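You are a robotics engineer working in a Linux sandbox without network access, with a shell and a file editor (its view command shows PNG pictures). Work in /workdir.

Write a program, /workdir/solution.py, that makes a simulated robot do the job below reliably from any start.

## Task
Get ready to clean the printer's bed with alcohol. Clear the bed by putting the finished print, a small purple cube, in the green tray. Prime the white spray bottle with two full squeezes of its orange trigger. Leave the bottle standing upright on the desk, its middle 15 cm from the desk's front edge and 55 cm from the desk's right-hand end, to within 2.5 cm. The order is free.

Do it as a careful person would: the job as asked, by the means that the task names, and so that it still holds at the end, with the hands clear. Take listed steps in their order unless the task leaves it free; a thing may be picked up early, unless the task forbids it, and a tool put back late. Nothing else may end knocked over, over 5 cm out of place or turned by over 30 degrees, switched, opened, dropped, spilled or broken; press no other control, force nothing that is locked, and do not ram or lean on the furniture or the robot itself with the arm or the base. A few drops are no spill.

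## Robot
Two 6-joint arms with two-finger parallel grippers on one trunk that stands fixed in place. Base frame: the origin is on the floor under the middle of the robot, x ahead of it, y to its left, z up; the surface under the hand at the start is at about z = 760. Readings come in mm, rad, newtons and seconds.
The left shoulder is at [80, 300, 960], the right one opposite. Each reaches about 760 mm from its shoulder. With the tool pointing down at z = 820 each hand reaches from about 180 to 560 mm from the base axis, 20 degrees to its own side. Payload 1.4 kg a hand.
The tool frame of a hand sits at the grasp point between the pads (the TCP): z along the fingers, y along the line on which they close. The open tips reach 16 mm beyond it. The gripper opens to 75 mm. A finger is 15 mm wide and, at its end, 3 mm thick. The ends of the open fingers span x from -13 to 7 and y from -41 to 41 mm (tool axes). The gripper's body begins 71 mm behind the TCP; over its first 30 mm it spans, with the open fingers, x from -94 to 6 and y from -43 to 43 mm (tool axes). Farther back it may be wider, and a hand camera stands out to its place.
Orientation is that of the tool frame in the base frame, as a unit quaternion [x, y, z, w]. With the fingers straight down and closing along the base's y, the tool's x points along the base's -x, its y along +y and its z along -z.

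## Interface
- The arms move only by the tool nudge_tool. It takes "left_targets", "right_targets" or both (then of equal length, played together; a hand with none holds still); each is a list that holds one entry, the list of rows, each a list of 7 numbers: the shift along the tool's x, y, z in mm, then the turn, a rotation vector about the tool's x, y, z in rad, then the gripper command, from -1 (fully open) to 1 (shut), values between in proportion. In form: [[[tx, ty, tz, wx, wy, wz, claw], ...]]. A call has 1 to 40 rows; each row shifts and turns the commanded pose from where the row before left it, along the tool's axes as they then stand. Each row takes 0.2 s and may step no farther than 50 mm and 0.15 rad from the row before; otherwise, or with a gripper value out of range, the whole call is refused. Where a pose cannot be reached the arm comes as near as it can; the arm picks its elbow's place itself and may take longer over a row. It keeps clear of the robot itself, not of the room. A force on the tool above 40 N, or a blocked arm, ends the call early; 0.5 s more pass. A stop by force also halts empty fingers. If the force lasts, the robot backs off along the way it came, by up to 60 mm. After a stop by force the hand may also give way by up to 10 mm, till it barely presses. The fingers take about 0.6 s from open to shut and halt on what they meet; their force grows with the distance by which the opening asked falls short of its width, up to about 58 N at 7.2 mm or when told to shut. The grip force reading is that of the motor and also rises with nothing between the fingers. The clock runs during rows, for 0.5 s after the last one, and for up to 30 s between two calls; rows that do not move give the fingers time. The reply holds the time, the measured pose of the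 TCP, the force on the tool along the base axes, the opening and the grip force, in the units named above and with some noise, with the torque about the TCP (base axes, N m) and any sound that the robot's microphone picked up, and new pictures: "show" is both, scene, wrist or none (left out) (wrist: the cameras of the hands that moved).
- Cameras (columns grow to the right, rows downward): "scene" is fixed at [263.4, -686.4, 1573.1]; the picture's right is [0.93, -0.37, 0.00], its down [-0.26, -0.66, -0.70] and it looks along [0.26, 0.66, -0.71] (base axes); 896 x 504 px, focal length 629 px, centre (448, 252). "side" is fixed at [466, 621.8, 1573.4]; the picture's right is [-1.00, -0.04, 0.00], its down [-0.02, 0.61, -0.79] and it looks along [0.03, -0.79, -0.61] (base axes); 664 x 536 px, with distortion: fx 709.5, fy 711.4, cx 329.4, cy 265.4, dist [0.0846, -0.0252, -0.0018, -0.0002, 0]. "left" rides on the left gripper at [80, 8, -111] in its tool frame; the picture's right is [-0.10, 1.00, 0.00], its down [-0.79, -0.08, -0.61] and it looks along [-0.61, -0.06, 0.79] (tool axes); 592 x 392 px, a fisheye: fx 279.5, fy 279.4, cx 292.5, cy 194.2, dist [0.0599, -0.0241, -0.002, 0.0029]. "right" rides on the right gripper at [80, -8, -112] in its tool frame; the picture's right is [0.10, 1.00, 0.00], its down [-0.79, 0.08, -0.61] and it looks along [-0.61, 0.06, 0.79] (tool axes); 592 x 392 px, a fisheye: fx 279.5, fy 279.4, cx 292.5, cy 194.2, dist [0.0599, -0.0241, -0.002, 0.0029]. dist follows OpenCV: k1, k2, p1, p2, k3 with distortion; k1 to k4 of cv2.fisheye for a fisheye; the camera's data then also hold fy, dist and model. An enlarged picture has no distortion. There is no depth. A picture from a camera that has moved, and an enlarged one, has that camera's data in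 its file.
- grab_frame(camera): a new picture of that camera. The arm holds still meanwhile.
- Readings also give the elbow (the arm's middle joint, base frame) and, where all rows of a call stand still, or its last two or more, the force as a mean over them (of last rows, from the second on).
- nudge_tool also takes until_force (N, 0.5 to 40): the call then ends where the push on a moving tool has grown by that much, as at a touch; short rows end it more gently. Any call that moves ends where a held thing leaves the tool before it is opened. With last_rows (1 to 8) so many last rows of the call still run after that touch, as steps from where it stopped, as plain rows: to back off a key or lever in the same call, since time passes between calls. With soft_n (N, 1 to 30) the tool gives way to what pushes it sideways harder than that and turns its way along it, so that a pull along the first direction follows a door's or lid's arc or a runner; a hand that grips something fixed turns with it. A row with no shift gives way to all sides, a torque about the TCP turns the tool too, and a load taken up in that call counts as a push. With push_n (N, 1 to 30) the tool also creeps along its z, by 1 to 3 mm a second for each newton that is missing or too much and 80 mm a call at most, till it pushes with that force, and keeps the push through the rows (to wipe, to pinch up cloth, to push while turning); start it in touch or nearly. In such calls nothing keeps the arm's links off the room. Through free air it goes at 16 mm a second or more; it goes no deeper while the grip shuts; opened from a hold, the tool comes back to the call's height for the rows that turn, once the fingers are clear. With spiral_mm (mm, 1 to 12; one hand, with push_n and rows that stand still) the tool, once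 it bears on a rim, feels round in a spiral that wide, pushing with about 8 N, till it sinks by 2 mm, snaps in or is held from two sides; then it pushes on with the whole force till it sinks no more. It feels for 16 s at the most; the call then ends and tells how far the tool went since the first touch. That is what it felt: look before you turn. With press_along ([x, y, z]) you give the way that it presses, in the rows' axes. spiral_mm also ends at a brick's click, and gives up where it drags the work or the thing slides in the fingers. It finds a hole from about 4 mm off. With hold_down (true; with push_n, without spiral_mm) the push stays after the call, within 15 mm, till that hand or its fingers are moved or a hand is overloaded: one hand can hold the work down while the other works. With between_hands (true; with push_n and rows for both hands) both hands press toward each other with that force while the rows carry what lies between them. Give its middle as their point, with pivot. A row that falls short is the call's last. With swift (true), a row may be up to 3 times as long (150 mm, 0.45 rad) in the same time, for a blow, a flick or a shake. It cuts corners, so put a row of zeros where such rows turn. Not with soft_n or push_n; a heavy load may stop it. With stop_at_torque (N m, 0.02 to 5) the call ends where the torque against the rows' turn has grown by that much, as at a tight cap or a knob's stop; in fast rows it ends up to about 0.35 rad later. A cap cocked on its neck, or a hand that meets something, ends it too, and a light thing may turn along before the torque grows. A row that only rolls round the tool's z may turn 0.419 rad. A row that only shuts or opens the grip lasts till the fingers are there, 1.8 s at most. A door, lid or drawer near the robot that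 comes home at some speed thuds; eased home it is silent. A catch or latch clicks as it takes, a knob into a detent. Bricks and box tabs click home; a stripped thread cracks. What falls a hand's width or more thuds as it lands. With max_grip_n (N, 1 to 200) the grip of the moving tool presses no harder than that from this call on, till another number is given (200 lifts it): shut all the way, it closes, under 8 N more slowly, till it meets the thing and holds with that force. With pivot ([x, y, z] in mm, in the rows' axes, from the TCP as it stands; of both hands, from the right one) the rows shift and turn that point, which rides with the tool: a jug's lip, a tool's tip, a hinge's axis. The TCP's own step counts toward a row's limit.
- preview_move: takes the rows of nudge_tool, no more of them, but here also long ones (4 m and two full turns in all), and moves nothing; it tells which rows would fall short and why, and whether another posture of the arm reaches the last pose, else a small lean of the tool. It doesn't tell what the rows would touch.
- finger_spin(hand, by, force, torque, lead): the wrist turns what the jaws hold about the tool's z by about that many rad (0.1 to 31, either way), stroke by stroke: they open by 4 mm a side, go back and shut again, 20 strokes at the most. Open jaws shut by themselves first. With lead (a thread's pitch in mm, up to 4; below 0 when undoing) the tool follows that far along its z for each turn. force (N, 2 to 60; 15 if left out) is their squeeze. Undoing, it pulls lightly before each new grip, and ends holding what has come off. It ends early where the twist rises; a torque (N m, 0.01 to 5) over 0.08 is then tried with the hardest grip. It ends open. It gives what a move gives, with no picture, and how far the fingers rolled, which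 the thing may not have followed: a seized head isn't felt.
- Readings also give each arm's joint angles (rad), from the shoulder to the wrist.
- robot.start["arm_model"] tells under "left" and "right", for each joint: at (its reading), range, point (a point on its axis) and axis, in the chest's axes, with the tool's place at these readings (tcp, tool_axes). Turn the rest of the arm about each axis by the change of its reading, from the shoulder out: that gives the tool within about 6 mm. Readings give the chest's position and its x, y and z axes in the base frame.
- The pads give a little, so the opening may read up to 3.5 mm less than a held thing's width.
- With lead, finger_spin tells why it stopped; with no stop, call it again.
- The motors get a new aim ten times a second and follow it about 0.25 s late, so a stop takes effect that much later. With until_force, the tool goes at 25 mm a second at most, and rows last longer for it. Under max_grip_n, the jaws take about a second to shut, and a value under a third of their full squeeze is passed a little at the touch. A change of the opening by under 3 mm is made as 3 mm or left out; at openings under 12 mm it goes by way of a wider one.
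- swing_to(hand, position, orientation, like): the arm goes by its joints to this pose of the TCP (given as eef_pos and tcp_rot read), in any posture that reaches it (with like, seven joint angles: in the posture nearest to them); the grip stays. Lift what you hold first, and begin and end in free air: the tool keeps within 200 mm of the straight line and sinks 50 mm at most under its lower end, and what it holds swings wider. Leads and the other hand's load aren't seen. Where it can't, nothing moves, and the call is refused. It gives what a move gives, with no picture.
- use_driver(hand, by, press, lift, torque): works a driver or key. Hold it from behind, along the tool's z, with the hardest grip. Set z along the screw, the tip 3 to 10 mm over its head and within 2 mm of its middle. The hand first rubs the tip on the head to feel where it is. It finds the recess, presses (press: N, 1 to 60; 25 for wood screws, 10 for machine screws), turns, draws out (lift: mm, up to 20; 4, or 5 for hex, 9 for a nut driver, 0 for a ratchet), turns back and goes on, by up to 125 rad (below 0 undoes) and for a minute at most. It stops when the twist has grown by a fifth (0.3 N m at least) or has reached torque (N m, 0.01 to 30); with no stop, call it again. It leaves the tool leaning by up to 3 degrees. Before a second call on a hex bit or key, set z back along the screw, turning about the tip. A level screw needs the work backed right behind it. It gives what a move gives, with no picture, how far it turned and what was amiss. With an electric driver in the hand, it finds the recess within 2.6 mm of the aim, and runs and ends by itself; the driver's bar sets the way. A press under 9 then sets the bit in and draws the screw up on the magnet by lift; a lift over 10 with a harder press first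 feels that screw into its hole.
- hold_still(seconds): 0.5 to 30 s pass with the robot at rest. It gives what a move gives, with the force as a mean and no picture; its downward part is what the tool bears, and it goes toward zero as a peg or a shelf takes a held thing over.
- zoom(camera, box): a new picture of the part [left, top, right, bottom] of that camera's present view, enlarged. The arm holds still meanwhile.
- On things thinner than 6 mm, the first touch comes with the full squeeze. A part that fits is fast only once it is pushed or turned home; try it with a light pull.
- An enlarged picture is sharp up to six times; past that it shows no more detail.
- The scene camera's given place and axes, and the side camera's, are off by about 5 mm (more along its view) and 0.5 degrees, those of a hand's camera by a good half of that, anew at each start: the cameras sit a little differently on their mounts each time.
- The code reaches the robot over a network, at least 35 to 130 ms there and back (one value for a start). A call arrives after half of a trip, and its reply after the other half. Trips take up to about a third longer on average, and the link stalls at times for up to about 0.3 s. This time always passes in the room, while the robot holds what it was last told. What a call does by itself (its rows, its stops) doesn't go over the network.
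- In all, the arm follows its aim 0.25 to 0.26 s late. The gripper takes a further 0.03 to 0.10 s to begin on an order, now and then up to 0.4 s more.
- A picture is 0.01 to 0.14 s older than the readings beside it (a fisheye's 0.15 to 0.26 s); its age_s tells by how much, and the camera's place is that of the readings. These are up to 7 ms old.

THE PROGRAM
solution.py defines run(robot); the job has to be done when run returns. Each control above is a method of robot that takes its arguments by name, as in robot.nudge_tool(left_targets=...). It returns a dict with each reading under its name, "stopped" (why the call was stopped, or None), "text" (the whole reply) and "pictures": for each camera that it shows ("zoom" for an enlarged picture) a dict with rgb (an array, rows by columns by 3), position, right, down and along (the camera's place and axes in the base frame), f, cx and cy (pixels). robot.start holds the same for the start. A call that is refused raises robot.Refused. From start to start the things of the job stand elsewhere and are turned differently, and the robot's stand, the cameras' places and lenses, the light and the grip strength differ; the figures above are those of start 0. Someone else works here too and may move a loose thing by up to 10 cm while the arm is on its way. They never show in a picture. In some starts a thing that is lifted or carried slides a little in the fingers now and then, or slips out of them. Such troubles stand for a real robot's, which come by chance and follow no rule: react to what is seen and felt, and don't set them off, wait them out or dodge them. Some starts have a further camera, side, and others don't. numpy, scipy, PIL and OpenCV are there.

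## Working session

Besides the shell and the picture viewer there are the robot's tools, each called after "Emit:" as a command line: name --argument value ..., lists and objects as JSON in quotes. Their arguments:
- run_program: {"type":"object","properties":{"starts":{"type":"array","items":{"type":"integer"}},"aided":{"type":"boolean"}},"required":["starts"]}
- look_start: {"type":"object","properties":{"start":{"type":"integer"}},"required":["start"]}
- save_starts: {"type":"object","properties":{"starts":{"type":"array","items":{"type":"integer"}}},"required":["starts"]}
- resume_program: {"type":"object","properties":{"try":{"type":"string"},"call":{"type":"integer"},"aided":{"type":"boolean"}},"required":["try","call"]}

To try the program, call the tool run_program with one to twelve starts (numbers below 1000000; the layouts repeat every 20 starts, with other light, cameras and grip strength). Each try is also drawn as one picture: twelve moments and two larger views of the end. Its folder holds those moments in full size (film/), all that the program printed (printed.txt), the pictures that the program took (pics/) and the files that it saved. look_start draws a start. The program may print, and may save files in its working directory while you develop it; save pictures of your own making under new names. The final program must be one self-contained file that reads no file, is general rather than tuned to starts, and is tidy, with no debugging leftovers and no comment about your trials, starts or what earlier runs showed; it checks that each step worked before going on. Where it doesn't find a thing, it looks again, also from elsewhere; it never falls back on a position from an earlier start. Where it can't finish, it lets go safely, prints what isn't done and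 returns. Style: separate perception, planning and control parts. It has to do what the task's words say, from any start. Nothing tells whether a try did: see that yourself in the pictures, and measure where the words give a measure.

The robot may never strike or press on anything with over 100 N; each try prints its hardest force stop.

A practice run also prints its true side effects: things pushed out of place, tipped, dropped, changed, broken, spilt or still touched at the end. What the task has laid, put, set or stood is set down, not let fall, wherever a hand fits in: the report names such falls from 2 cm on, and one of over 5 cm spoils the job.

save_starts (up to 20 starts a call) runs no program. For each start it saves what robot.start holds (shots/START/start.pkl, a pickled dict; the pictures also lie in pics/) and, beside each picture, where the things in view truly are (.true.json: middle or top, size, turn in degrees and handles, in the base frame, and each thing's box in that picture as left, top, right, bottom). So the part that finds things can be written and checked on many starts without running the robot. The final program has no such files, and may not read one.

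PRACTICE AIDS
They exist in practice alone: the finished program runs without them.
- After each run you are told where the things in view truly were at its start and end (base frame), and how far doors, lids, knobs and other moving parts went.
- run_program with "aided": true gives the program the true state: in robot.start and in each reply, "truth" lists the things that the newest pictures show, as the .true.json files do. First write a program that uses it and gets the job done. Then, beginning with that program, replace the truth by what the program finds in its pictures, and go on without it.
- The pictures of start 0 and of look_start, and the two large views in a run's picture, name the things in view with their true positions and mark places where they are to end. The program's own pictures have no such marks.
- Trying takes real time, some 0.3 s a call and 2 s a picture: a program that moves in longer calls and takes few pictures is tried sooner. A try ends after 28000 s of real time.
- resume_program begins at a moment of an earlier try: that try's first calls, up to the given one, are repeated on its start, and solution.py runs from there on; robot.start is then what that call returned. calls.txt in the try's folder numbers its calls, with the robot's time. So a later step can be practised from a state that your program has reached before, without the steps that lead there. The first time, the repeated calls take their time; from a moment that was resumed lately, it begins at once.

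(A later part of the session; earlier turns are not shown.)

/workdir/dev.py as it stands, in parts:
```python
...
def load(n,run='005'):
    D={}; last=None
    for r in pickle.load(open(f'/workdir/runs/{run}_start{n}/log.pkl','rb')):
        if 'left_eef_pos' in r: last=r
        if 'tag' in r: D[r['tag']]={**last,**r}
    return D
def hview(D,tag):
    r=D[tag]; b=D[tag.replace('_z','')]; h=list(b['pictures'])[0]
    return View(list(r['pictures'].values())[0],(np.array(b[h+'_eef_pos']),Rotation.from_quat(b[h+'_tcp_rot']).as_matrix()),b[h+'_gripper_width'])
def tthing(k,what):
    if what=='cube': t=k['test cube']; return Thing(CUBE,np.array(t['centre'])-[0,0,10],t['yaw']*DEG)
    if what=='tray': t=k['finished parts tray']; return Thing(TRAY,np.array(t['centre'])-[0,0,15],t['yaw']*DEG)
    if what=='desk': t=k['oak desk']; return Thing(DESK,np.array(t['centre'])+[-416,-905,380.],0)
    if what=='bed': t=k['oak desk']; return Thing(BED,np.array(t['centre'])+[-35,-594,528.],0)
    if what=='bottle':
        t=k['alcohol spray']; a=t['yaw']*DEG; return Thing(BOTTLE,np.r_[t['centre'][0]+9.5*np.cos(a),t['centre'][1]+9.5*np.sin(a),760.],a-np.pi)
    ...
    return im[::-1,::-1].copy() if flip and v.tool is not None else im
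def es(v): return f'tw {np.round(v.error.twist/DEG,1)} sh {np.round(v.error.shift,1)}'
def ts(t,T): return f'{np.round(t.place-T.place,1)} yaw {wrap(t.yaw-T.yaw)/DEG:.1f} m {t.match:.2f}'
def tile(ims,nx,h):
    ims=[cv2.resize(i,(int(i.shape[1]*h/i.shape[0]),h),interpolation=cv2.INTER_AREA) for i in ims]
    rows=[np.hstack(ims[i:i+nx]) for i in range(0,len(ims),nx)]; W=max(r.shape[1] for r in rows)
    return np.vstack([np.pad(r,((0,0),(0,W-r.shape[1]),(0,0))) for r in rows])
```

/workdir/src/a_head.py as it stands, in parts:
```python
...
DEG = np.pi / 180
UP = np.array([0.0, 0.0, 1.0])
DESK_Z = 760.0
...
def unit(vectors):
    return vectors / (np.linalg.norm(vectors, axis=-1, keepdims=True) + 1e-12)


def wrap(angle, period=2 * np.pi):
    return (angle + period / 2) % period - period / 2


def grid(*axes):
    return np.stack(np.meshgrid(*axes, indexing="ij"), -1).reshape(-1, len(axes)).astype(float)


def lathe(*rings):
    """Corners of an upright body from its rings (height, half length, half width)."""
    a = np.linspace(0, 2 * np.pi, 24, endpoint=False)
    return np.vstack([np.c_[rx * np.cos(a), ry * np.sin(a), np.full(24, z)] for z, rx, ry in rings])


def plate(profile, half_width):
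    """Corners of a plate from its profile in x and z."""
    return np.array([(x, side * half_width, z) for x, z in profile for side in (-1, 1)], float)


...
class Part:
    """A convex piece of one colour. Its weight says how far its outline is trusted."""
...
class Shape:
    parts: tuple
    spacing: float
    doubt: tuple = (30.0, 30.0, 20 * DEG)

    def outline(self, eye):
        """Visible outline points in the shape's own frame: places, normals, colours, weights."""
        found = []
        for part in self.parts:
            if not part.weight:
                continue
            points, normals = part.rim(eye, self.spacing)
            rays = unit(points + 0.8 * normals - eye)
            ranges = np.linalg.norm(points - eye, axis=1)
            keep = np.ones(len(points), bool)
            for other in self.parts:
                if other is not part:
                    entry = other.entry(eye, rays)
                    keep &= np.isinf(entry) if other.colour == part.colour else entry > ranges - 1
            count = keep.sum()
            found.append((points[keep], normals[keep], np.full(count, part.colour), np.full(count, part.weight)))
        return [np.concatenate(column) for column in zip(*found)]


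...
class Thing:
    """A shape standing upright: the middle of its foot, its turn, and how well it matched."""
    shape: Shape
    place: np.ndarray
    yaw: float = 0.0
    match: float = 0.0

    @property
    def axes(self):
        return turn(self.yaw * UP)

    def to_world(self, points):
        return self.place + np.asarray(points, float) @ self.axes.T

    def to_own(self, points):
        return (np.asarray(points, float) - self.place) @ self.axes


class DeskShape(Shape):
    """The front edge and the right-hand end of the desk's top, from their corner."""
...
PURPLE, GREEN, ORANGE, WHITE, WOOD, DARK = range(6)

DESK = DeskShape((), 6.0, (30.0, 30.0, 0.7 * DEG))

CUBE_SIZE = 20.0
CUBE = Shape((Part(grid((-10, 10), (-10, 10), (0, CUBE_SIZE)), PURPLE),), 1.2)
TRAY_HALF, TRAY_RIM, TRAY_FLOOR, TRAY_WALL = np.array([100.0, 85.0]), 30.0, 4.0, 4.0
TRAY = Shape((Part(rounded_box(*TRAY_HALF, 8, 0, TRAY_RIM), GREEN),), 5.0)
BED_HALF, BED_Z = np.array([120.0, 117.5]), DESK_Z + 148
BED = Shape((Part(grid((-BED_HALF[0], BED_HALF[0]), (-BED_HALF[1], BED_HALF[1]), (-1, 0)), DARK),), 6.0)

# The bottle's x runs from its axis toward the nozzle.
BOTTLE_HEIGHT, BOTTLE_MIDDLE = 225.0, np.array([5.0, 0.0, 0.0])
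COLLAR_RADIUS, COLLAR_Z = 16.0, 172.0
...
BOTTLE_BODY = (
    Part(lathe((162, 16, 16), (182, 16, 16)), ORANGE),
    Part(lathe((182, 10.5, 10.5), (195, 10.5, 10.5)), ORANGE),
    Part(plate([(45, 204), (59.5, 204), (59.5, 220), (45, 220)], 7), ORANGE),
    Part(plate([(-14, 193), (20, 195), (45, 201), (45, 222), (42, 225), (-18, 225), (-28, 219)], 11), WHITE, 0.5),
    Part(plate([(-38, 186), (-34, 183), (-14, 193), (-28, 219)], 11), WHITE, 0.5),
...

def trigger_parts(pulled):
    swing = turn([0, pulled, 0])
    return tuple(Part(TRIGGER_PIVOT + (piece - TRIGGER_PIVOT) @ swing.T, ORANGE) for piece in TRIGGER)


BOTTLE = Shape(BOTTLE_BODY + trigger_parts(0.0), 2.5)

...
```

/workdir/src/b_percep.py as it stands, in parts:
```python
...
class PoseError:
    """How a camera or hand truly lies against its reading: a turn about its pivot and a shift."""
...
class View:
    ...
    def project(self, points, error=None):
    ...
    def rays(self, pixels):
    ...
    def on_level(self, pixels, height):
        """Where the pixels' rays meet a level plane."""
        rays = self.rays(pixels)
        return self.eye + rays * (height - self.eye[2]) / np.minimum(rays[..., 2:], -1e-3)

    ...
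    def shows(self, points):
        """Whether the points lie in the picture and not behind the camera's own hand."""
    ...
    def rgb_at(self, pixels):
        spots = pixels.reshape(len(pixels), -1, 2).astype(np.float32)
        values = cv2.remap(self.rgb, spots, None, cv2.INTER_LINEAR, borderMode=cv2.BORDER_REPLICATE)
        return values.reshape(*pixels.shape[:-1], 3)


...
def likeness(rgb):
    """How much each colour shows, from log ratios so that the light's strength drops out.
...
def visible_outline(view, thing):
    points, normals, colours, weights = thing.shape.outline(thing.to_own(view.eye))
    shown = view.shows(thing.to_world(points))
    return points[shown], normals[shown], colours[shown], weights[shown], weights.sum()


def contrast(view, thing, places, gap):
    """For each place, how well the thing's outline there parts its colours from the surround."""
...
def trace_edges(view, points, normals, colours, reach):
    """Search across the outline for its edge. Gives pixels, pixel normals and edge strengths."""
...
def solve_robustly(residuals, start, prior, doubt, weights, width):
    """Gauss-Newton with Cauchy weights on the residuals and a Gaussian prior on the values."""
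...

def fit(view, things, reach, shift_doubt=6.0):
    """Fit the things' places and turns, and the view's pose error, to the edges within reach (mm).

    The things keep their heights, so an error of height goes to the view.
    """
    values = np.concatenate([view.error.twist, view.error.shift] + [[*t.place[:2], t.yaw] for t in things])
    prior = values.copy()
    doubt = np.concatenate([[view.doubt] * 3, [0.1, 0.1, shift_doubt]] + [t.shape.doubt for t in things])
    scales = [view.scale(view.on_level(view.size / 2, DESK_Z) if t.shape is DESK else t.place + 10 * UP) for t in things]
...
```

View /workdir/pics/a.png

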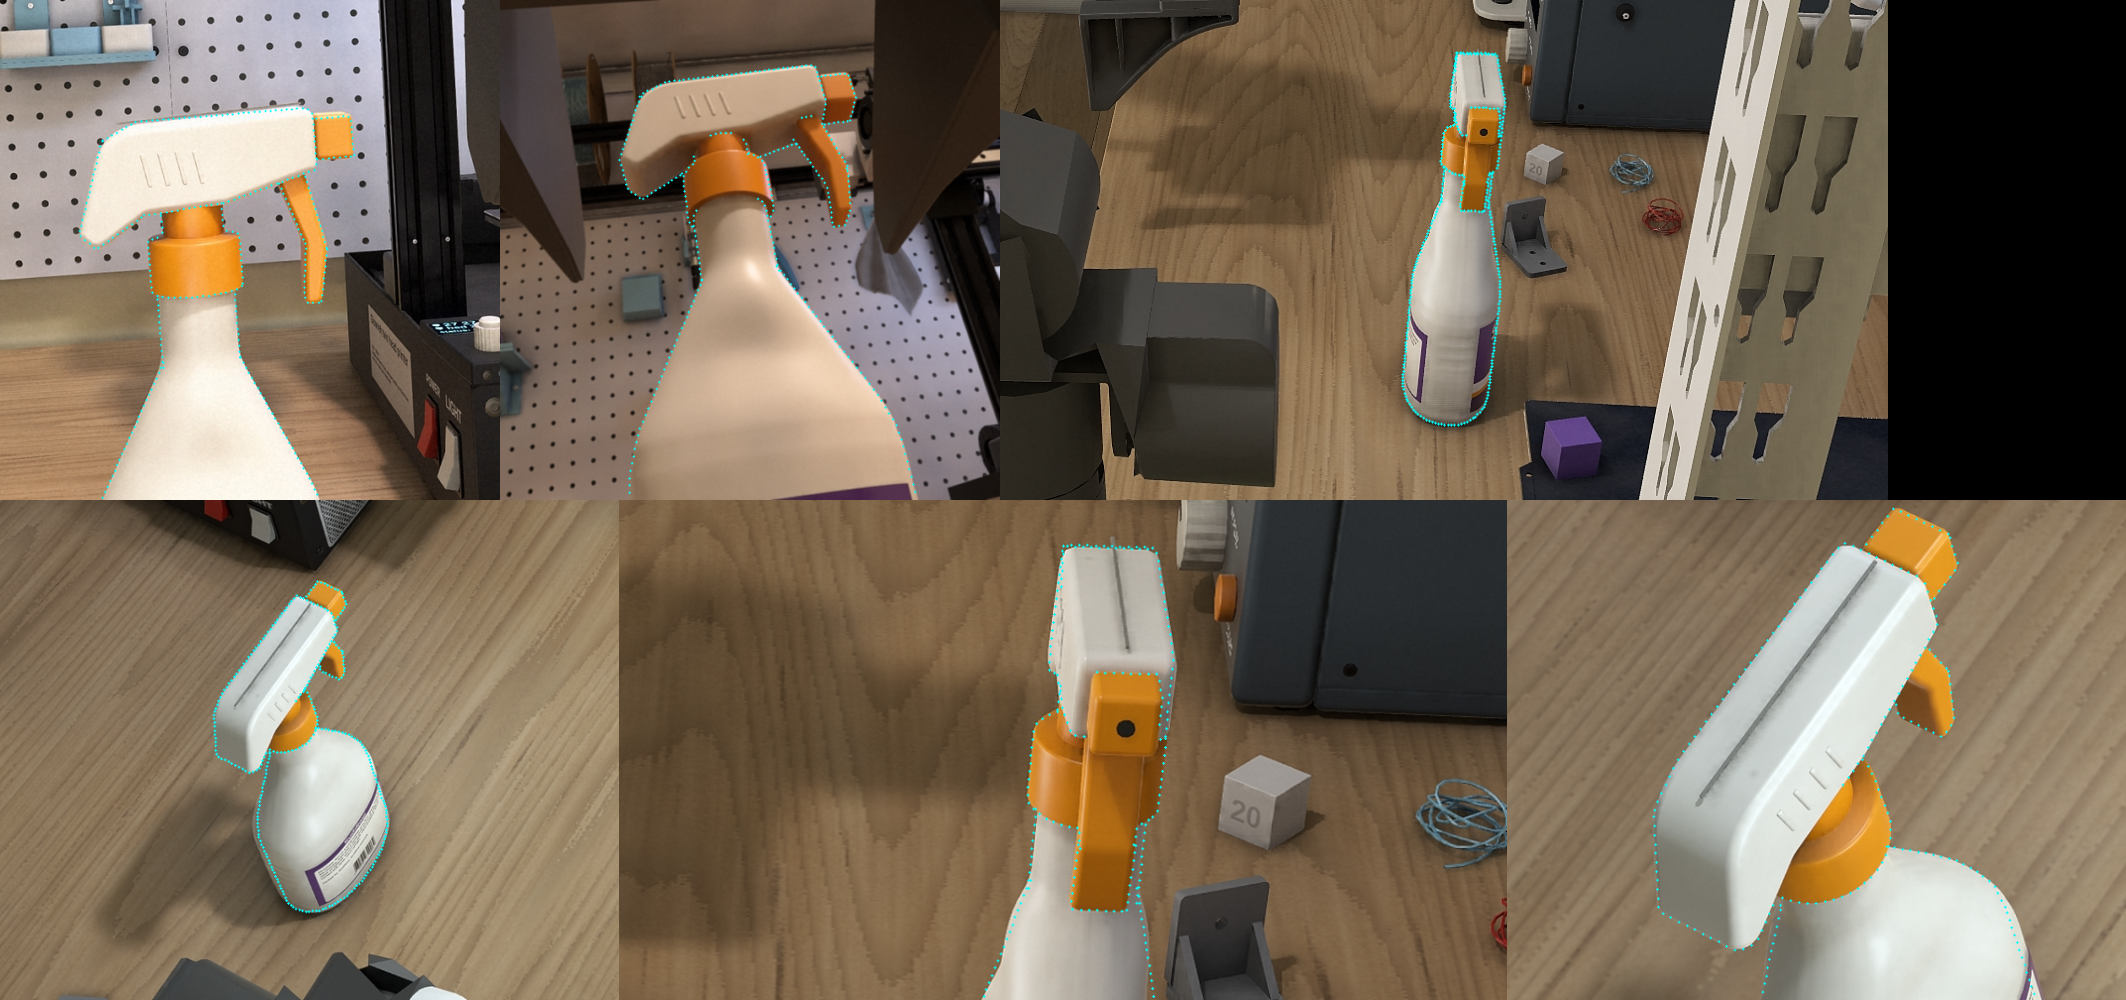

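```bash
cd /workdir; python3 - <<'E'
s=open('src/a_head.py').read()
a=s.index("BOTTLE_HEIGHT, BOTTLE_MIDDLE"); b=s.index("def trigger_parts")
s=s[:a]+'''BOTTLE_HEIGHT, BOTTLE_MIDDLE = 225.0, np.array([4.5, 0.0, 0.0])
COLLAR_RADIUS, COLLAR_Z = 16.5, 173.0
TRIGGER_PIVOT, TRIGGER_FRONT, TRIGGER_STROKE = np.array([36.5, 0.0, 203.0]), 47.0, 20 * DEG
BOTTLE_TRUNK = (
    Part(lathe((164, 0, 16.5, 16.5), (182, 0, 16.5, 16.5)), ORANGE),
    Part(lathe((182, 0, 11, 11), (195, 0, 11, 11)), ORANGE),
    Part(lathe((134, -0.5, 14, 14), (164, -0.5, 14, 14)), WHITE, 0.5),
    Part(lathe((0, -3, 34, 24.5), (6, -3.5, 41.5, 26.5), (79.5, -2.5, 41.5, 26.5), (91, -2.5, 38, 25),
               (138, -0.5, 14, 14)), WHITE, 0.5),
)
BOTTLE_HEAD = (
    Part(plate([(45, 207), (59, 207), (59, 221), (45, 221)], 7.7), ORANGE),
    Part(plate([(-16.5, 193), (12, 195), (45, 204), (45, 223.5), (43.5, 225), (-18, 225), (-29, 219.5)], 11), WHITE, 0.5),
    Part(plate([(-39.5, 188), (-34, 182.7), (-16.5, 193), (-29, 219.5)], 11), WHITE, 0.5),
)
TRIGGER = (
    plate([(32, 201), (41.4, 201), (47, 175), (41, 175)], 6.5),
    plate([(41, 175), (47, 175), (43.4, 156), (38.7, 156)], 6.5),
)


'''+s[b:]
s=s.replace("BOTTLE = Shape(BOTTLE_BODY + trigger_parts(0.0), 2.5)","BOTTLE = Shape(BOTTLE_TRUNK + BOTTLE_HEAD + trigger_parts(0.0), 2.5)")
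s=s.replace('''    """Corners of an upright body from its rings (height, half length, half width)."""''','''    """Corners of an upright body from its rings: height, middle's x, half length, half width."""''')
s=s.replace("np.c_[rx * np.cos(a), ry * np.sin(a), np.full(24, z)] for z, rx, ry in rings","np.c_[x + rx * np.cos(a), ry * np.sin(a), np.full(24, z)] for z, x, rx, ry in rings")
s=s.replace('''    """A shape standing upright: the middle of its foot, its turn, and how well it matched."""
    shape: Shape
    place: np.ndarray
    yaw: float = 0.0
''','''    """A shape standing upright: the middle of its foot, its turn, the height of what it
    stands on (None while it is held), and the share of its outline that a picture bore out."""
    shape: Shape
    place: np.ndarray
    yaw: float = 0.0
    level: float | None = DESK_Z
''')
s=s.replace("doubt: tuple = (30.0, 30.0, 20 * DEG)","yaw_doubt: float = 15 * DEG").replace("DeskShape((), 6.0, (30.0, 30.0, 0.7 * DEG))","DeskShape((), 6.0, 1.0 * DEG)")
s=s.replace("DARK),), 6.0)","DARK),), 6.0, 1.0 * DEG)")
open('src/a_head.py','w').write(s)

s=open('src/b_percep.py').read()
a=s.index("def fit(")
s=s[:a]+'''def fit(view, things, reach):
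    """Fit the things, and the view's pose error, to the edges within reach (mm) of their outlines."""
    camera = np.r_[view.error.twist, view.error.shift[2]]
    values = np.concatenate([camera] + [[*t.place, t.yaw] for t in things])
    prior = np.concatenate([camera] + [[*t.place[:2], t.level or t.place[2], t.yaw] for t in things])
    doubt = np.concatenate([[view.doubt] * 3, [8.0]] + [[30, 30, 0.3 if t.level else 30, t.shape.yaw_doubt] for t in things])

    def error_of(trial):
        return PoseError(trial[:3], trial[3] * UP)

    def posed(trial):
        return [replace(t, place=v[:3], yaw=v[3]) for t, v in zip(things, trial[4:].reshape(-1, 4))]

    def residuals(trial):
        world = np.vstack([t.to_world(own) for t, own in zip(posed(trial), samples)])
        return ((view.project(world, error_of(trial)) - targets) * across).sum(1)

    for share in (1, 0.7, 0.45, 0.25, 0.12, 0.06):
        samples, traced, totals = [], [], []
        for thing in posed(values):
            points, normals, colours, weights, total = visible_outline(view, thing)
            if len(points) < 8:
                return [replace(t, match=0.0) for t in things]
            world = thing.to_world(points)
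            scale = view.scale(world.mean(0))
            pixels = max(3.0, reach * share * scale)
            found, normal, strength = trace_edges(view, world, normals @ thing.axes.T, colours, pixels)
            samples.append(points)
            totals.append(max(weights.sum(), 0.4 * total))
            traced.append((found, normal, weights * np.clip(strength / 0.3 - 0.3, 0, 1),
                           np.full(len(points), max(0.6, pixels / 5, 0.35 * scale))))
        targets, across, weights, widths = (np.concatenate(column) for column in zip(*traced))
        values = solve_robustly(residuals, values, prior, doubt, weights, widths)
        view.error = error_of(values)
    hits = np.split(weights * (np.abs(residuals(values)) < 2 * widths), np.cumsum([len(s) for s in samples])[:-1])
    return [replace(t, match=float(hit.sum() / total)) for t, hit, total in zip(posed(values), hits, totals)]


def best_guess(view, guesses, gap):
    """Of (thing, places) pairs, the thing at the place where it stands out most, and how much."""
    best = (None, -1.0)
    for thing, places in guesses:
        scores = contrast(view, thing, places, gap)
        if scores.max() > best[1]:
            best = (replace(thing, place=places[scores.argmax()]), float(scores.max()))
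    return best


def best_fit(view, things, reach, least):
    """Fit each guess by itself and keep the best that is good enough, with its pose error."""
    before, best = view.error, (least, None, view.error)
    for thing in things:
        view.error = before
        fitted, = fit(view, [thing], reach)
        if fitted.match > best[0] and np.linalg.norm(view.error.twist) < 3 * view.doubt + 1 * DEG:
            best = (fitted.match, fitted, view.error)
    view.error = best[2]
    return best[1]


def spots_on_ray(view, pixel, height, ranges):
    """Those spots along a pixel's ray that may lie at that height, within the arms' reach."""
    spots = view.eye + ranges[:, None] * view.rays(pixel)
    near = np.abs(spots[:, 2] - height) < 15 + 1.8 * view.doubt * ranges
    return spots[near & (spots[:, 0] > 250) & (spots[:, 0] < 850) & (np.abs(spots[:, 1]) < 600)]


def colour_peaks(view, colour, count):
    """Pixels in the middle of patches that stand out in that colour, at any size."""
    peaks, image = [], view.maps[colour]
    for size in 1, 2, 4, 8:
        small = cv2.resize(image, None, fx=1 / size, fy=1 / size, interpolation=cv2.INTER_AREA)
        blobs = cv2.GaussianBlur(small, (0, 0), 2.5) - cv2.GaussianBlur(small, (0, 0), 7)
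        rows, cols = np.nonzero((blobs == ndimage.maximum_filter(blobs, 7)) & (blobs > 0.12))
        peaks += [(blobs[r, c], (np.array([c, r]) + 0.5) * size - 0.5, size) for r, c in zip(rows, cols)]
    return [peak[1:] for peak in sorted(peaks, key=lambda peak: -peak[0])[:count]]


def find_bottle(view):
    """The upright bottle, searched from its orange collar."""
    trunk, seeds = Shape(BOTTLE_TRUNK, 5.0), []
    for pixel, size in colour_peaks(view, ORANGE, 80):
        spots = spots_on_ray(view, pixel, DESK_Z + COLLAR_Z, 90 * 1.04 ** np.arange(80))
        spots = np.array([s for s in spots if 4 < 2 * COLLAR_RADIUS * view.scale(s) / size < 24])
        if len(spots):
            feet = (spots[:, None] - grid([0], [0], COLLAR_Z + np.array([-4, 2, 8]))).reshape(-1, 3)
            facing = np.arctan2(*(feet[0] - view.eye)[1::-1])
            guesses = [(Thing(trunk, feet[len(feet) // 2], facing + yaw), feet) for yaw in (0, np.pi / 2)]
            seeds.append(best_guess(view, guesses, 5.0))
    guesses = []
    for seed, _ in sorted(seeds, key=lambda seed: -seed[1])[:3]:
        ray = seed.place + COLLAR_Z * UP - view.eye
        moves = grid((-0.08, -0.04, 0, 0.04, 0.08), (-4, 0, 4), (-4, 0, 4))
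        feet = seed.place + moves @ np.array([ray, unit(np.cross(ray, UP)), UP])
        turned = [(Thing(replace(BOTTLE, spacing=4.0), seed.place, yaw), feet) for yaw in np.arange(0, 360, 20) * DEG]
        guesses.append(replace(best_guess(view, turned, 3.0)[0], shape=BOTTLE))
    return best_fit(view, guesses, 8.0, 0.5)


def find_cube(view, levels):
    """The purple cube, on a surface at one of these heights (None: at any height)."""
    count, labels, stats, middles = cv2.connectedComponentsWithStats((view.maps[PURPLE] > 0.95).astype(np.uint8))
    guesses = []
    for index in 1 + np.argsort(-stats[1:, cv2.CC_STAT_AREA])[:15]:
        area, (wide, high) = stats[index, cv2.CC_STAT_AREA], stats[index, 2:4]
        if area < 20 or area < 0.25 * wide * high:
            continue
        ray = view.rays(middles[index])
        ranges = 100 * view.scale(view.eye + 100 * ray) * 1.2 * CUBE_SIZE / np.sqrt(area) * 1.05 ** np.arange(-10, 6)
        for level in levels:
            if level is None:
                spots = view.eye + ranges[:, None] * ray
            else:
                spots = spots_on_ray(view, middles[index], level + CUBE_SIZE / 2, ranges)
            if len(spots):
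                moves = grid((-3, 0, 3), (-3, 0, 3)) @ np.array([unit(np.cross(ray, UP)), UP])
                feet = (spots[:, None] + moves).reshape(-1, 3) - CUBE_SIZE / 2 * UP
                turned = [(Thing(CUBE, feet[len(feet) // 2], yaw, level), feet) for yaw in np.arange(0, 90, 15) * DEG]
                guesses.append(best_guess(view, turned, 2.5))
    guesses = [thing for thing, score in sorted(guesses, key=lambda guess: -guess[1])[:3] if score > 0.4]
    return best_fit(view, guesses, 4.0, 0.55)


def find_tray(view):
    rows, cols = np.nonzero(view.maps[GREEN, ::3, ::3] > 0.7)
    spots = view.on_level(3.0 * np.c_[cols, rows], DESK_Z + TRAY_RIM / 2)
    spots = spots[(spots[:, 0] > 200) & (spots[:, 0] < 900) & (np.abs(spots[:, 1]) < 700)]
    if len(spots) < 40:
        return None
    middle = np.r_[np.median(spots[:, :2], axis=0), DESK_Z]
    steps = np.arange(-84, 85, 12)
    rough = [(Thing(TRAY, middle, yaw), middle + grid(steps, steps, [0])) for yaw in np.arange(0, 180, 8) * DEG]
    guess, _ = best_guess(view, rough, 9.0)
    return best_fit(view, [guess, replace(guess, yaw=guess.yaw + np.pi / 2)], 22.0, 0.5)


def map_tray(view, tray):
    """Distance to the nearest part in the tray, on a 1 mm grid in the tray's frame."""
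    own = grid(*(np.arange(-half, half + 1) for half in TRAY_HALF), [TRAY_FLOOR])
    shape = (2 * TRAY_HALF + 1).astype(int)
    rgb = view.rgb_at(view.project(tray.to_world(own)).reshape(*shape, 2))
    rgb = cv2.GaussianBlur(rgb, (0, 0), 1.0)
    eye = tray.to_own(view.eye)
    at_rim = own + (eye - own) * (TRAY_RIM - TRAY_FLOOR) / (eye[2] - TRAY_FLOOR)

    def inside(points, margin):
        return (np.abs(points[:, :2]) < TRAY_HALF - margin).all(1).reshape(shape)

    foreign = (likeness(rgb)[GREEN] < 0.5) & inside(own, TRAY_WALL + 2)
    rough = np.hypot(*np.gradient(np.log(rgb[..., 1] + 10))) > 0.06
    rough &= inside(own, TRAY_WALL + 6) & inside(at_rim, TRAY_WALL + 6)
    taken = ndimage.binary_opening(foreign | rough, np.ones((2, 2)))
    taken |= ndimage.binary_fill_holes(ndimage.binary_closing(taken, iterations=4))
    return ndimage.distance_transform_edt(~taken)


def strongest_line(steps, slopes):
    """The line (row at the middle column, slope) along which a map's steps add up most."""
    columns = np.arange(steps.shape[1]) - steps.shape[1] // 2
    rows = np.arange(steps.shape[0])[:, None, None] + np.rint(slopes[:, None] * columns).astype(int)
    sums = steps[np.clip(rows, 0, len(steps) - 1), np.arange(steps.shape[1])].sum(-1)
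    row, slope = np.unravel_index(sums.argmax(), sums.shape)
    return row, slopes[slope]


def find_desk(view):
    """The desk's front right corner: where its light top ends above the darker floor."""
    xs, ys = np.arange(180, 800, 2.0), np.arange(-850, 150, 2.0)
    spots = grid(xs, ys, [DESK_Z])
    rgb = view.rgb_at(view.project(spots).reshape(len(xs), len(ys), 2))
    shown = view.shows(spots).reshape(len(xs), len(ys))
    r, g, b = np.moveaxis(np.log(cv2.GaussianBlur(rgb, (0, 0), 1.0) + 10), -1, 0)
    wood = shown & (r - g > 0.08) & (r - b > 0.25)
    slopes = np.arange(-0.12, 0.121, 0.004)

    def steps(axis):
        rise = np.roll(r + g, -2, axis) - np.roll(r + g, 2, axis)
        return np.clip(rise, -0.2, 0.6) * np.roll(wood, -3, axis) * np.roll(shown, 3, axis)

    row, slope = strongest_line(steps(0), slopes)
    front = xs[row] + slope * (ys - ys[len(ys) // 2])
    on_desk = (xs[:, None] > front) & (xs[:, None] < front + 300) & (ys < -200)
    column, lean = strongest_line((steps(1) * on_desk).T, slopes)
    right = ys[column] + lean * (front[column] - xs[len(xs) // 2])
    return Thing(DESK, np.array([np.interp(right, ys, front), right, DESK_Z]), -slope)


def find_bed(views, cube):
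    """The printer's bed: the dark square under the cube that all the views agree on."""
    places = np.r_[cube.place[:2], BED_Z] + grid(np.arange(-120, 121, 5), np.arange(-120, 121, 5), [0])
    bed = Thing(BED, places[len(places) // 2], 0.0, BED_Z)
    scores = sum(contrast(view, bed, places, 8.0) for view in views)
    return replace(bed, place=places[scores.argmax()])


'''
open('src/b_percep.py','w').write(s)
s=open('dev.py').read()
s=s.replace("t['yaw']*DEG)\n    if what=='tray'","t['yaw']*DEG,t['centre'][2]-10)\n    if what=='tray'").replace("[-35,-594,528.],0)","[-35,-594,528.],0,908.)")
s=s.replace("def ts(t,T): return f'{np.round(t.place-T.place,1)} yaw {wrap(t.yaw-T.yaw)/DEG:.1f} m {t.match:.2f}'","""def ts(t,T):
    if t is None: return 'None'
    per={id(CUBE):np.pi/2,id(TRAY):np.pi}.get(id(T.shape),2*np.pi); d=t.place-T.place
    return f'({d[0]:.0f},{d[1]:.0f},{d[2]:.0f} y{wrap(t.yaw-T.yaw,per)/DEG:.0f} m{t.match:.2f})'""")
s=s.replace("def es(v): return f'tw {np.round(v.error.twist/DEG,1)} sh {np.round(v.error.shift,1)}'","def es(v): return 'E[%.1f %.1f %.1f|%.0f]'%(*(v.error.twist/DEG),v.error.shift[2])")
open('dev.py','w').write(s)
E
cat > t7.py <<'E'
from dev import *
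import time
ims=[]
for n in [21,23,27,29,31,35]:
    D=load(n); K=D['over']['known']; t0=time.time()
    v=hview(D,'over'); tr=find_tray(v); d=find_desk(v); o=ts(tr,tthing(K,'tray'))+' d0'+ts(d,tthing(K,'desk'))
    d,tr=fit(v,[d,tr],12); T=tthing(K,'desk'); TT=tthing(K,'tray')
    print(n,'over',o,'desk',ts(d,T),'tray',ts(tr,TT),es(v),'rel',np.round(d.to_own(tr.place)-T.to_own(TT.place),1))
    v=hview(D,'tray_z'); tr=find_tray(v); print('   tray_z',ts(tr,TT),es(v),end=' ')
    m=map_tray(v,tr); own=grid(*(np.arange(-h,h+1) for h in TRAY_HALF),[TRAY_FLOOR]); im=v.rgb_at(v.project(tr.to_world(own)).reshape(*m.shape,2))[...,::-1].astype(np.uint8).copy()
    im[(m>0)&(m<1.5)]=(255,255,255); ims.append(im)
    v=hview(D,'bed'); c=find_cube(v,[BED_Z,DESK_Z]); print('cube',ts(c,tthing(K,'cube')),es(v),'bed',ts(find_bed([v],c),tthing(K,'bed')) if c else '', 'bot',ts(find_bottle(hview(D,'bed')),tthing(K,'bottle')))
    print('   ',end='')
    for tag in ['cube0','cube0_z','cube1','cube1_z']:
        v=hview(D,tag); print(tag,ts(find_cube(v,[BED_Z,DESK_Z]),tthing(D[tag]['known'],'cube')),es(v),end=' ')
    print('\n   ',end='')
    for tag in ['bottle0','bottle1','bottle1_z','bottle2_z']:
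        v=hview(D,tag); print(tag,ts(find_bottle(v),tthing(D[tag]['known'],'bottle')),es(v),end=' ')
    print(round(time.time()-t0))
cv2.imwrite('pics/a.png',tile(ims,6,300))
E
python3 t7.py
```

```text
21 over (8,-2,-0 y-3 m0.94) d0(-14,10,0 y-3 m0.00) desk (-13,8,0 y-3 m0.84) tray (8,-3,0 y-3 m0.94) E[-0.6 1.3 -0.1|5] rel [5.3 0.7 0. ]
   tray_z (10,-1,0 y-2 m0.91) E[-1.3 0.9 0.3|-4] cube (5,3,0 y-6 m1.00) E[-0.1 1.7 0.0|-2] bed (-45,13,0 y0 m0.00) bot (29,10,0 y13 m0.80)
   cube0 (8,1,0 y-3 m0.92) E[-2.2 3.0 -0.1|-5] cube0_z (6,0,0 y-3 m1.00) E[-2.6 1.8 -0.1|-8] cube1 (4,-0,0 y-1 m0.98) E[-3.2 0.4 -0.3|-10] cube1_z (-6,-2,0 y7 m0.83) E[-2.3 -3.2 0.1|-13] 
   bottle0 (10,9,-0 y-8 m0.93) E[-0.3 -2.6 -0.0|3] bottle1 (9,4,-0 y1 m0.80) E[1.1 -2.7 0.5|10] bottle1_z (10,2,-0 y1 m0.84) E[1.0 -1.9 -0.6|11] bottle2_z (10,3,-0 y0 m0.86) E[1.0 -2.6 0.4|11] 8
23 over (2,-1,-0 y0 m0.99) d0(-1,-3,0 y0 m0.00) desk (-2,-4,0 y0 m0.94) tray (1,-0,-0 y1 m0.99) E[0.4 1.7 0.3|5] rel [ 4.7  2.9 -0. ]
   tray_z (4,1,0 y-0 m0.97) E[0.9 1.5 -0.1|-2] cube (2,3,0 y1 m1.00) E[0.1 2.1 0.6|-2] bed (-47,-26,0 y0 m0.00) bot None
   cube0 (1,5,0 y-1 m1.00) E[-0.0 2.8 0.1|-9] cube0_z (-1,3,0 y-1 m1.00) E[-0.9 2.1 0.1|-9] cube1 (-6,-4,0 y3 m0.97) E[-0.8 1.5 -0.1|-9] cube1_z (0,1,0 y-36 m0.96) E[-0.8 1.6 0.4|-10] 
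   bottle0 (5,-2,0 y-1 m0.95) E[-0.5 1.3 -0.5|-9] bottle1 (-3,0,0 y-1 m0.84) E[1.1 1.6 -0.5|-11] bottle1_z (-4,-1,0 y-0 m0.75) E[1.0 0.9 -0.5|-9] bottle2_z (-3,0,0 y1 m0.79) E[0.8 1.1 0.4|-8] 8
27 over (-2,13,-0 y3 m1.00) d0(15,0,0 y4 m0.00) desk (16,-0,0 y4 m0.93) tray (-2,14,0 y3 m1.00) E[-0.2 -2.4 0.3|5] rel [5.6 2.5 0. ]
   tray_z (-3,8,-0 y3 m0.95) E[-0.2 -2.0 0.1|6] cube (4,2,-0 y5 m1.00) E[-0.3 -2.2 0.2|6] bed (-16,-7,0 y0 m0.00) bot (-16,4,-0 y4 m0.89)
   cube0 (5,1,-0 y4 m1.00) E[0.7 -1.8 0.3|8] cube0_z (4,2,-0 y3 m1.00) E[1.7 -1.6 0.3|7] cube1 (6,17,-0 y6 m1.00) E[1.3 -1.4 0.1|6] cube1_z None E[0.0 0.0 0.0|0] 
   bottle0 (-2,-13,0 y-5 m0.94) E[-2.5 -1.4 -0.2|-5] bottle1 (-7,-1,-0 y-0 m0.84) E[-3.1 -1.1 0.5|1] bottle1_z (-6,-1,-0 y-0 m0.82) E[-3.2 -0.9 0.5|1] bottle2_z (-4,-3,-0 y-1 m0.88) E[-3.1 -0.3 -0.5|0] 7
29 over (5,-2,-0 y-1 m0.99) d0(-4,-2,0 y-1 m0.00) desk (-4,-4,0 y-1 m0.94) tray (3,-2,-0 y-1 m0.98) E[1.0 0.3 -0.3|4] rel [ 2.6  3.9 -0. ]
   tray_z (5,-4,-0 y-1 m0.88) E[0.6 0.3 0.1|3] cube (-6,-3,0 y-2 m0.80) E[0.1 1.4 -0.1|-2] bed (9,7,0 y0 m0.00) bot (8,2,0 y-0 m0.92)
   cube0 (2,-1,0 y-2 m0.95) E[-0.4 0.5 -0.1|-4] cube0_z (3,-1,0 y-2 m0.99) E[-0.5 0.5 -0.2|-3] cube1 (4,-1,0 y-2 m0.90) E[-1.2 0.2 -0.2|-4] cube1_z (1,2,0 y-44 m0.87) E[-0.7 1.4 0.4|-4] 
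   bottle0 (5,-5,0 y1 m0.92) E[2.5 1.2 1.2|-8] bottle1 (-3,-8,0 y-1 m0.88) E[3.0 1.7 -0.4|-9] bottle1_z (-2,-6,0 y-0 m0.84) E[2.9 1.9 0.5|-9] bottle2_z (-3,-7,0 y-1 m0.88) E[2.9 1.8 -0.4|-9] 7
31 over (-1,-2,-0 y-1 m0.99) d0(-14,-5,0 y-1 m0.00) desk (-13,-3,-0 y-1 m0.87) tray (-1,-2,-0 y-1 m0.99) E[1.2 -1.5 0.4|6] rel [2.1 3.  0. ]
   tray_z (2,-8,-0 y-2 m0.97) E[1.1 -2.0 -0.1|5] cube (6,-7,-0 y-3 m1.00) E[0.4 -3.0 0.3|7] bed (-15,3,0 y0 m0.00) bot (13,4,-0 y-1 m0.88)
   cube0 (4,-5,-0 y-2 m1.00) E[-1.1 -2.2 0.2|9] cube0_z (4,-4,-0 y-1 m0.99) E[-0.4 -2.2 0.2|9] cube1 (4,-2,-0 y-1 m0.98) E[-0.9 -2.3 0.2|10] cube1_z (3,-2,-0 y-1 m0.97) E[-0.6 -1.7 0.2|9] 
   bottle0 (0,-4,0 y-1 m0.92) E[2.1 -0.0 0.4|-9] bottle1 (-9,-3,0 y-0 m0.86) E[2.8 0.6 0.4|-7] bottle1_z (-9,-4,0 y-1 m0.83) E[2.7 0.5 -0.4|-7] bottle2_z (-8,-4,0 y0 m0.87) E[2.6 0.9 0.5|-7] 7
35 over (1,1,0 y1 m1.00) d0(1,-4,0 y1 m0.00) desk (2,-6,0 y1 m0.97) tray (0,2,-0 y1 m1.00) E[0.1 -4.9 0.6|2] rel [ 3.5  4.3 -0. ]
   tray_z (-0,-1,-0 y1 m0.89) E[0.0 -4.8 0.1|8] cube (-1,-2,-0 y-0 m1.00) E[0.9 -5.3 -0.1|6] bed (16,-19,0 y0 m0.00) bot (-4,4,-0 y1 m0.95)
   cube0 (10,-0,-0 y1 m1.00) E[0.7 -5.8 0.7|18] cube0_z (9,-1,-0 y0 m1.00) E[1.0 -5.7 -0.0|18] cube1 (6,-1,-0 y0 m0.99) E[-0.4 -1.5 -0.1|20] cube1_z (5,-2,-0 y-0 m1.00) E[-0.4 -1.7 -0.1|20] 
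   bottle0 (11,3,0 y2 m0.93) E[1.9 -1.4 0.3|-3] bottle1 (3,-4,0 y-0 m0.86) E[3.6 -0.7 -0.5|-2] bottle1_z (4,-4,0 y-0 m0.86) E[3.5 -0.5 -0.5|-2] bottle2_z (4,-3,0 y-0 m0.89) E[3.6 -0.5 -0.5|-2] 7
```

```bash
cd /workdir; ls -la . src runs
```

```text
.:
total 112
drwxr-xr-x  8 agent agent  4096 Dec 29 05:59 .
drwxr-xr-x 22 root  root   4096 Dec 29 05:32 ..
drwxr-xr-x  2 agent agent  4096 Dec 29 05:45 __pycache__
-rw-r--r--  1 agent agent 27113 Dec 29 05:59 built.py
-rw-r--r--  1 agent agent  2318 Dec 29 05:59 dev.py
-rw-r--r--  1 agent agent  1648 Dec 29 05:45 exp.py
-rw-r--r--  1 agent agent  3783 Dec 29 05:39 lib.py
drwxr-xr-x  2 agent agent  4096 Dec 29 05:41 pics
drwxr-xr-x 11 agent agent  4096 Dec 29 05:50 runs
drwxr-xr-x 42 agent agent  4096 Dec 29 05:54 shots
-rw-r--r--  1 agent agent  2603 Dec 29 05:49 solution.py
drwxr-xr-x  2 agent agent  4096 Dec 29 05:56 src
drwxr-xr-x  3 agent agent  4096 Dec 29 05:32 start0
-rw-r--r--  1 agent agent   764 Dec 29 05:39 t1.py
-rw-r--r--  1 agent agent   845 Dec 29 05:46 t2.py
-rw-r--r--  1 agent agent   514 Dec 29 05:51 t3.py
-rw-r--r--  1 agent agent   816 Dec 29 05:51 t4.py
-rw-r--r--  1 agent agent   647 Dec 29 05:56 t5.py
-rw-r--r--  1 agent agent  3852 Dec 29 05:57 t6.py
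-rw-r--r--  1 agent agent  1394 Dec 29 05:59 t7.py
-rw-r--r--  1 agent agent   765 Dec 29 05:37 tr.py

runs:
total 44
drwxr-xr-x 11 agent agent 4096 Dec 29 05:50 .
drwxr-xr-x  8 agent agent 4096 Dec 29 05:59 ..
drwxr-xr-x  4 agent agent 4096 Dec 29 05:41 002_start12
drwxr-xr-x  4 agent agent 4096 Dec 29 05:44 003_start1
drwxr-xr-x  4 agent agent 4096 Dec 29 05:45 004_start12
drwxr-xr-x  4 agent agent 4096 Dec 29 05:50 005_start21
drwxr-xr-x  4 agent agent 4096 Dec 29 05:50 005_start23
drwxr-xr-x  4 agent agent 4096 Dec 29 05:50 005_start27
drwxr-xr-x  4 agent agent 4096 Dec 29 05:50 005_start29
drwxr-xr-x  4 agent agent 4096 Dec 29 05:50 005_start31
drwxr-xr-x  4 agent agent 4096 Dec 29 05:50 005_start35

src:
total 40
drwxr-xr-x 2 agent agent  4096 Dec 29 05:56 .
drwxr-xr-x 8 agent agent  4096 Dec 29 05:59 ..
-rw-r--r-- 1 agent agent  8620 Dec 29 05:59 a_head.py
-rw-r--r-- 1 agent agent 18493 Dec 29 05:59 b_percep.py
```

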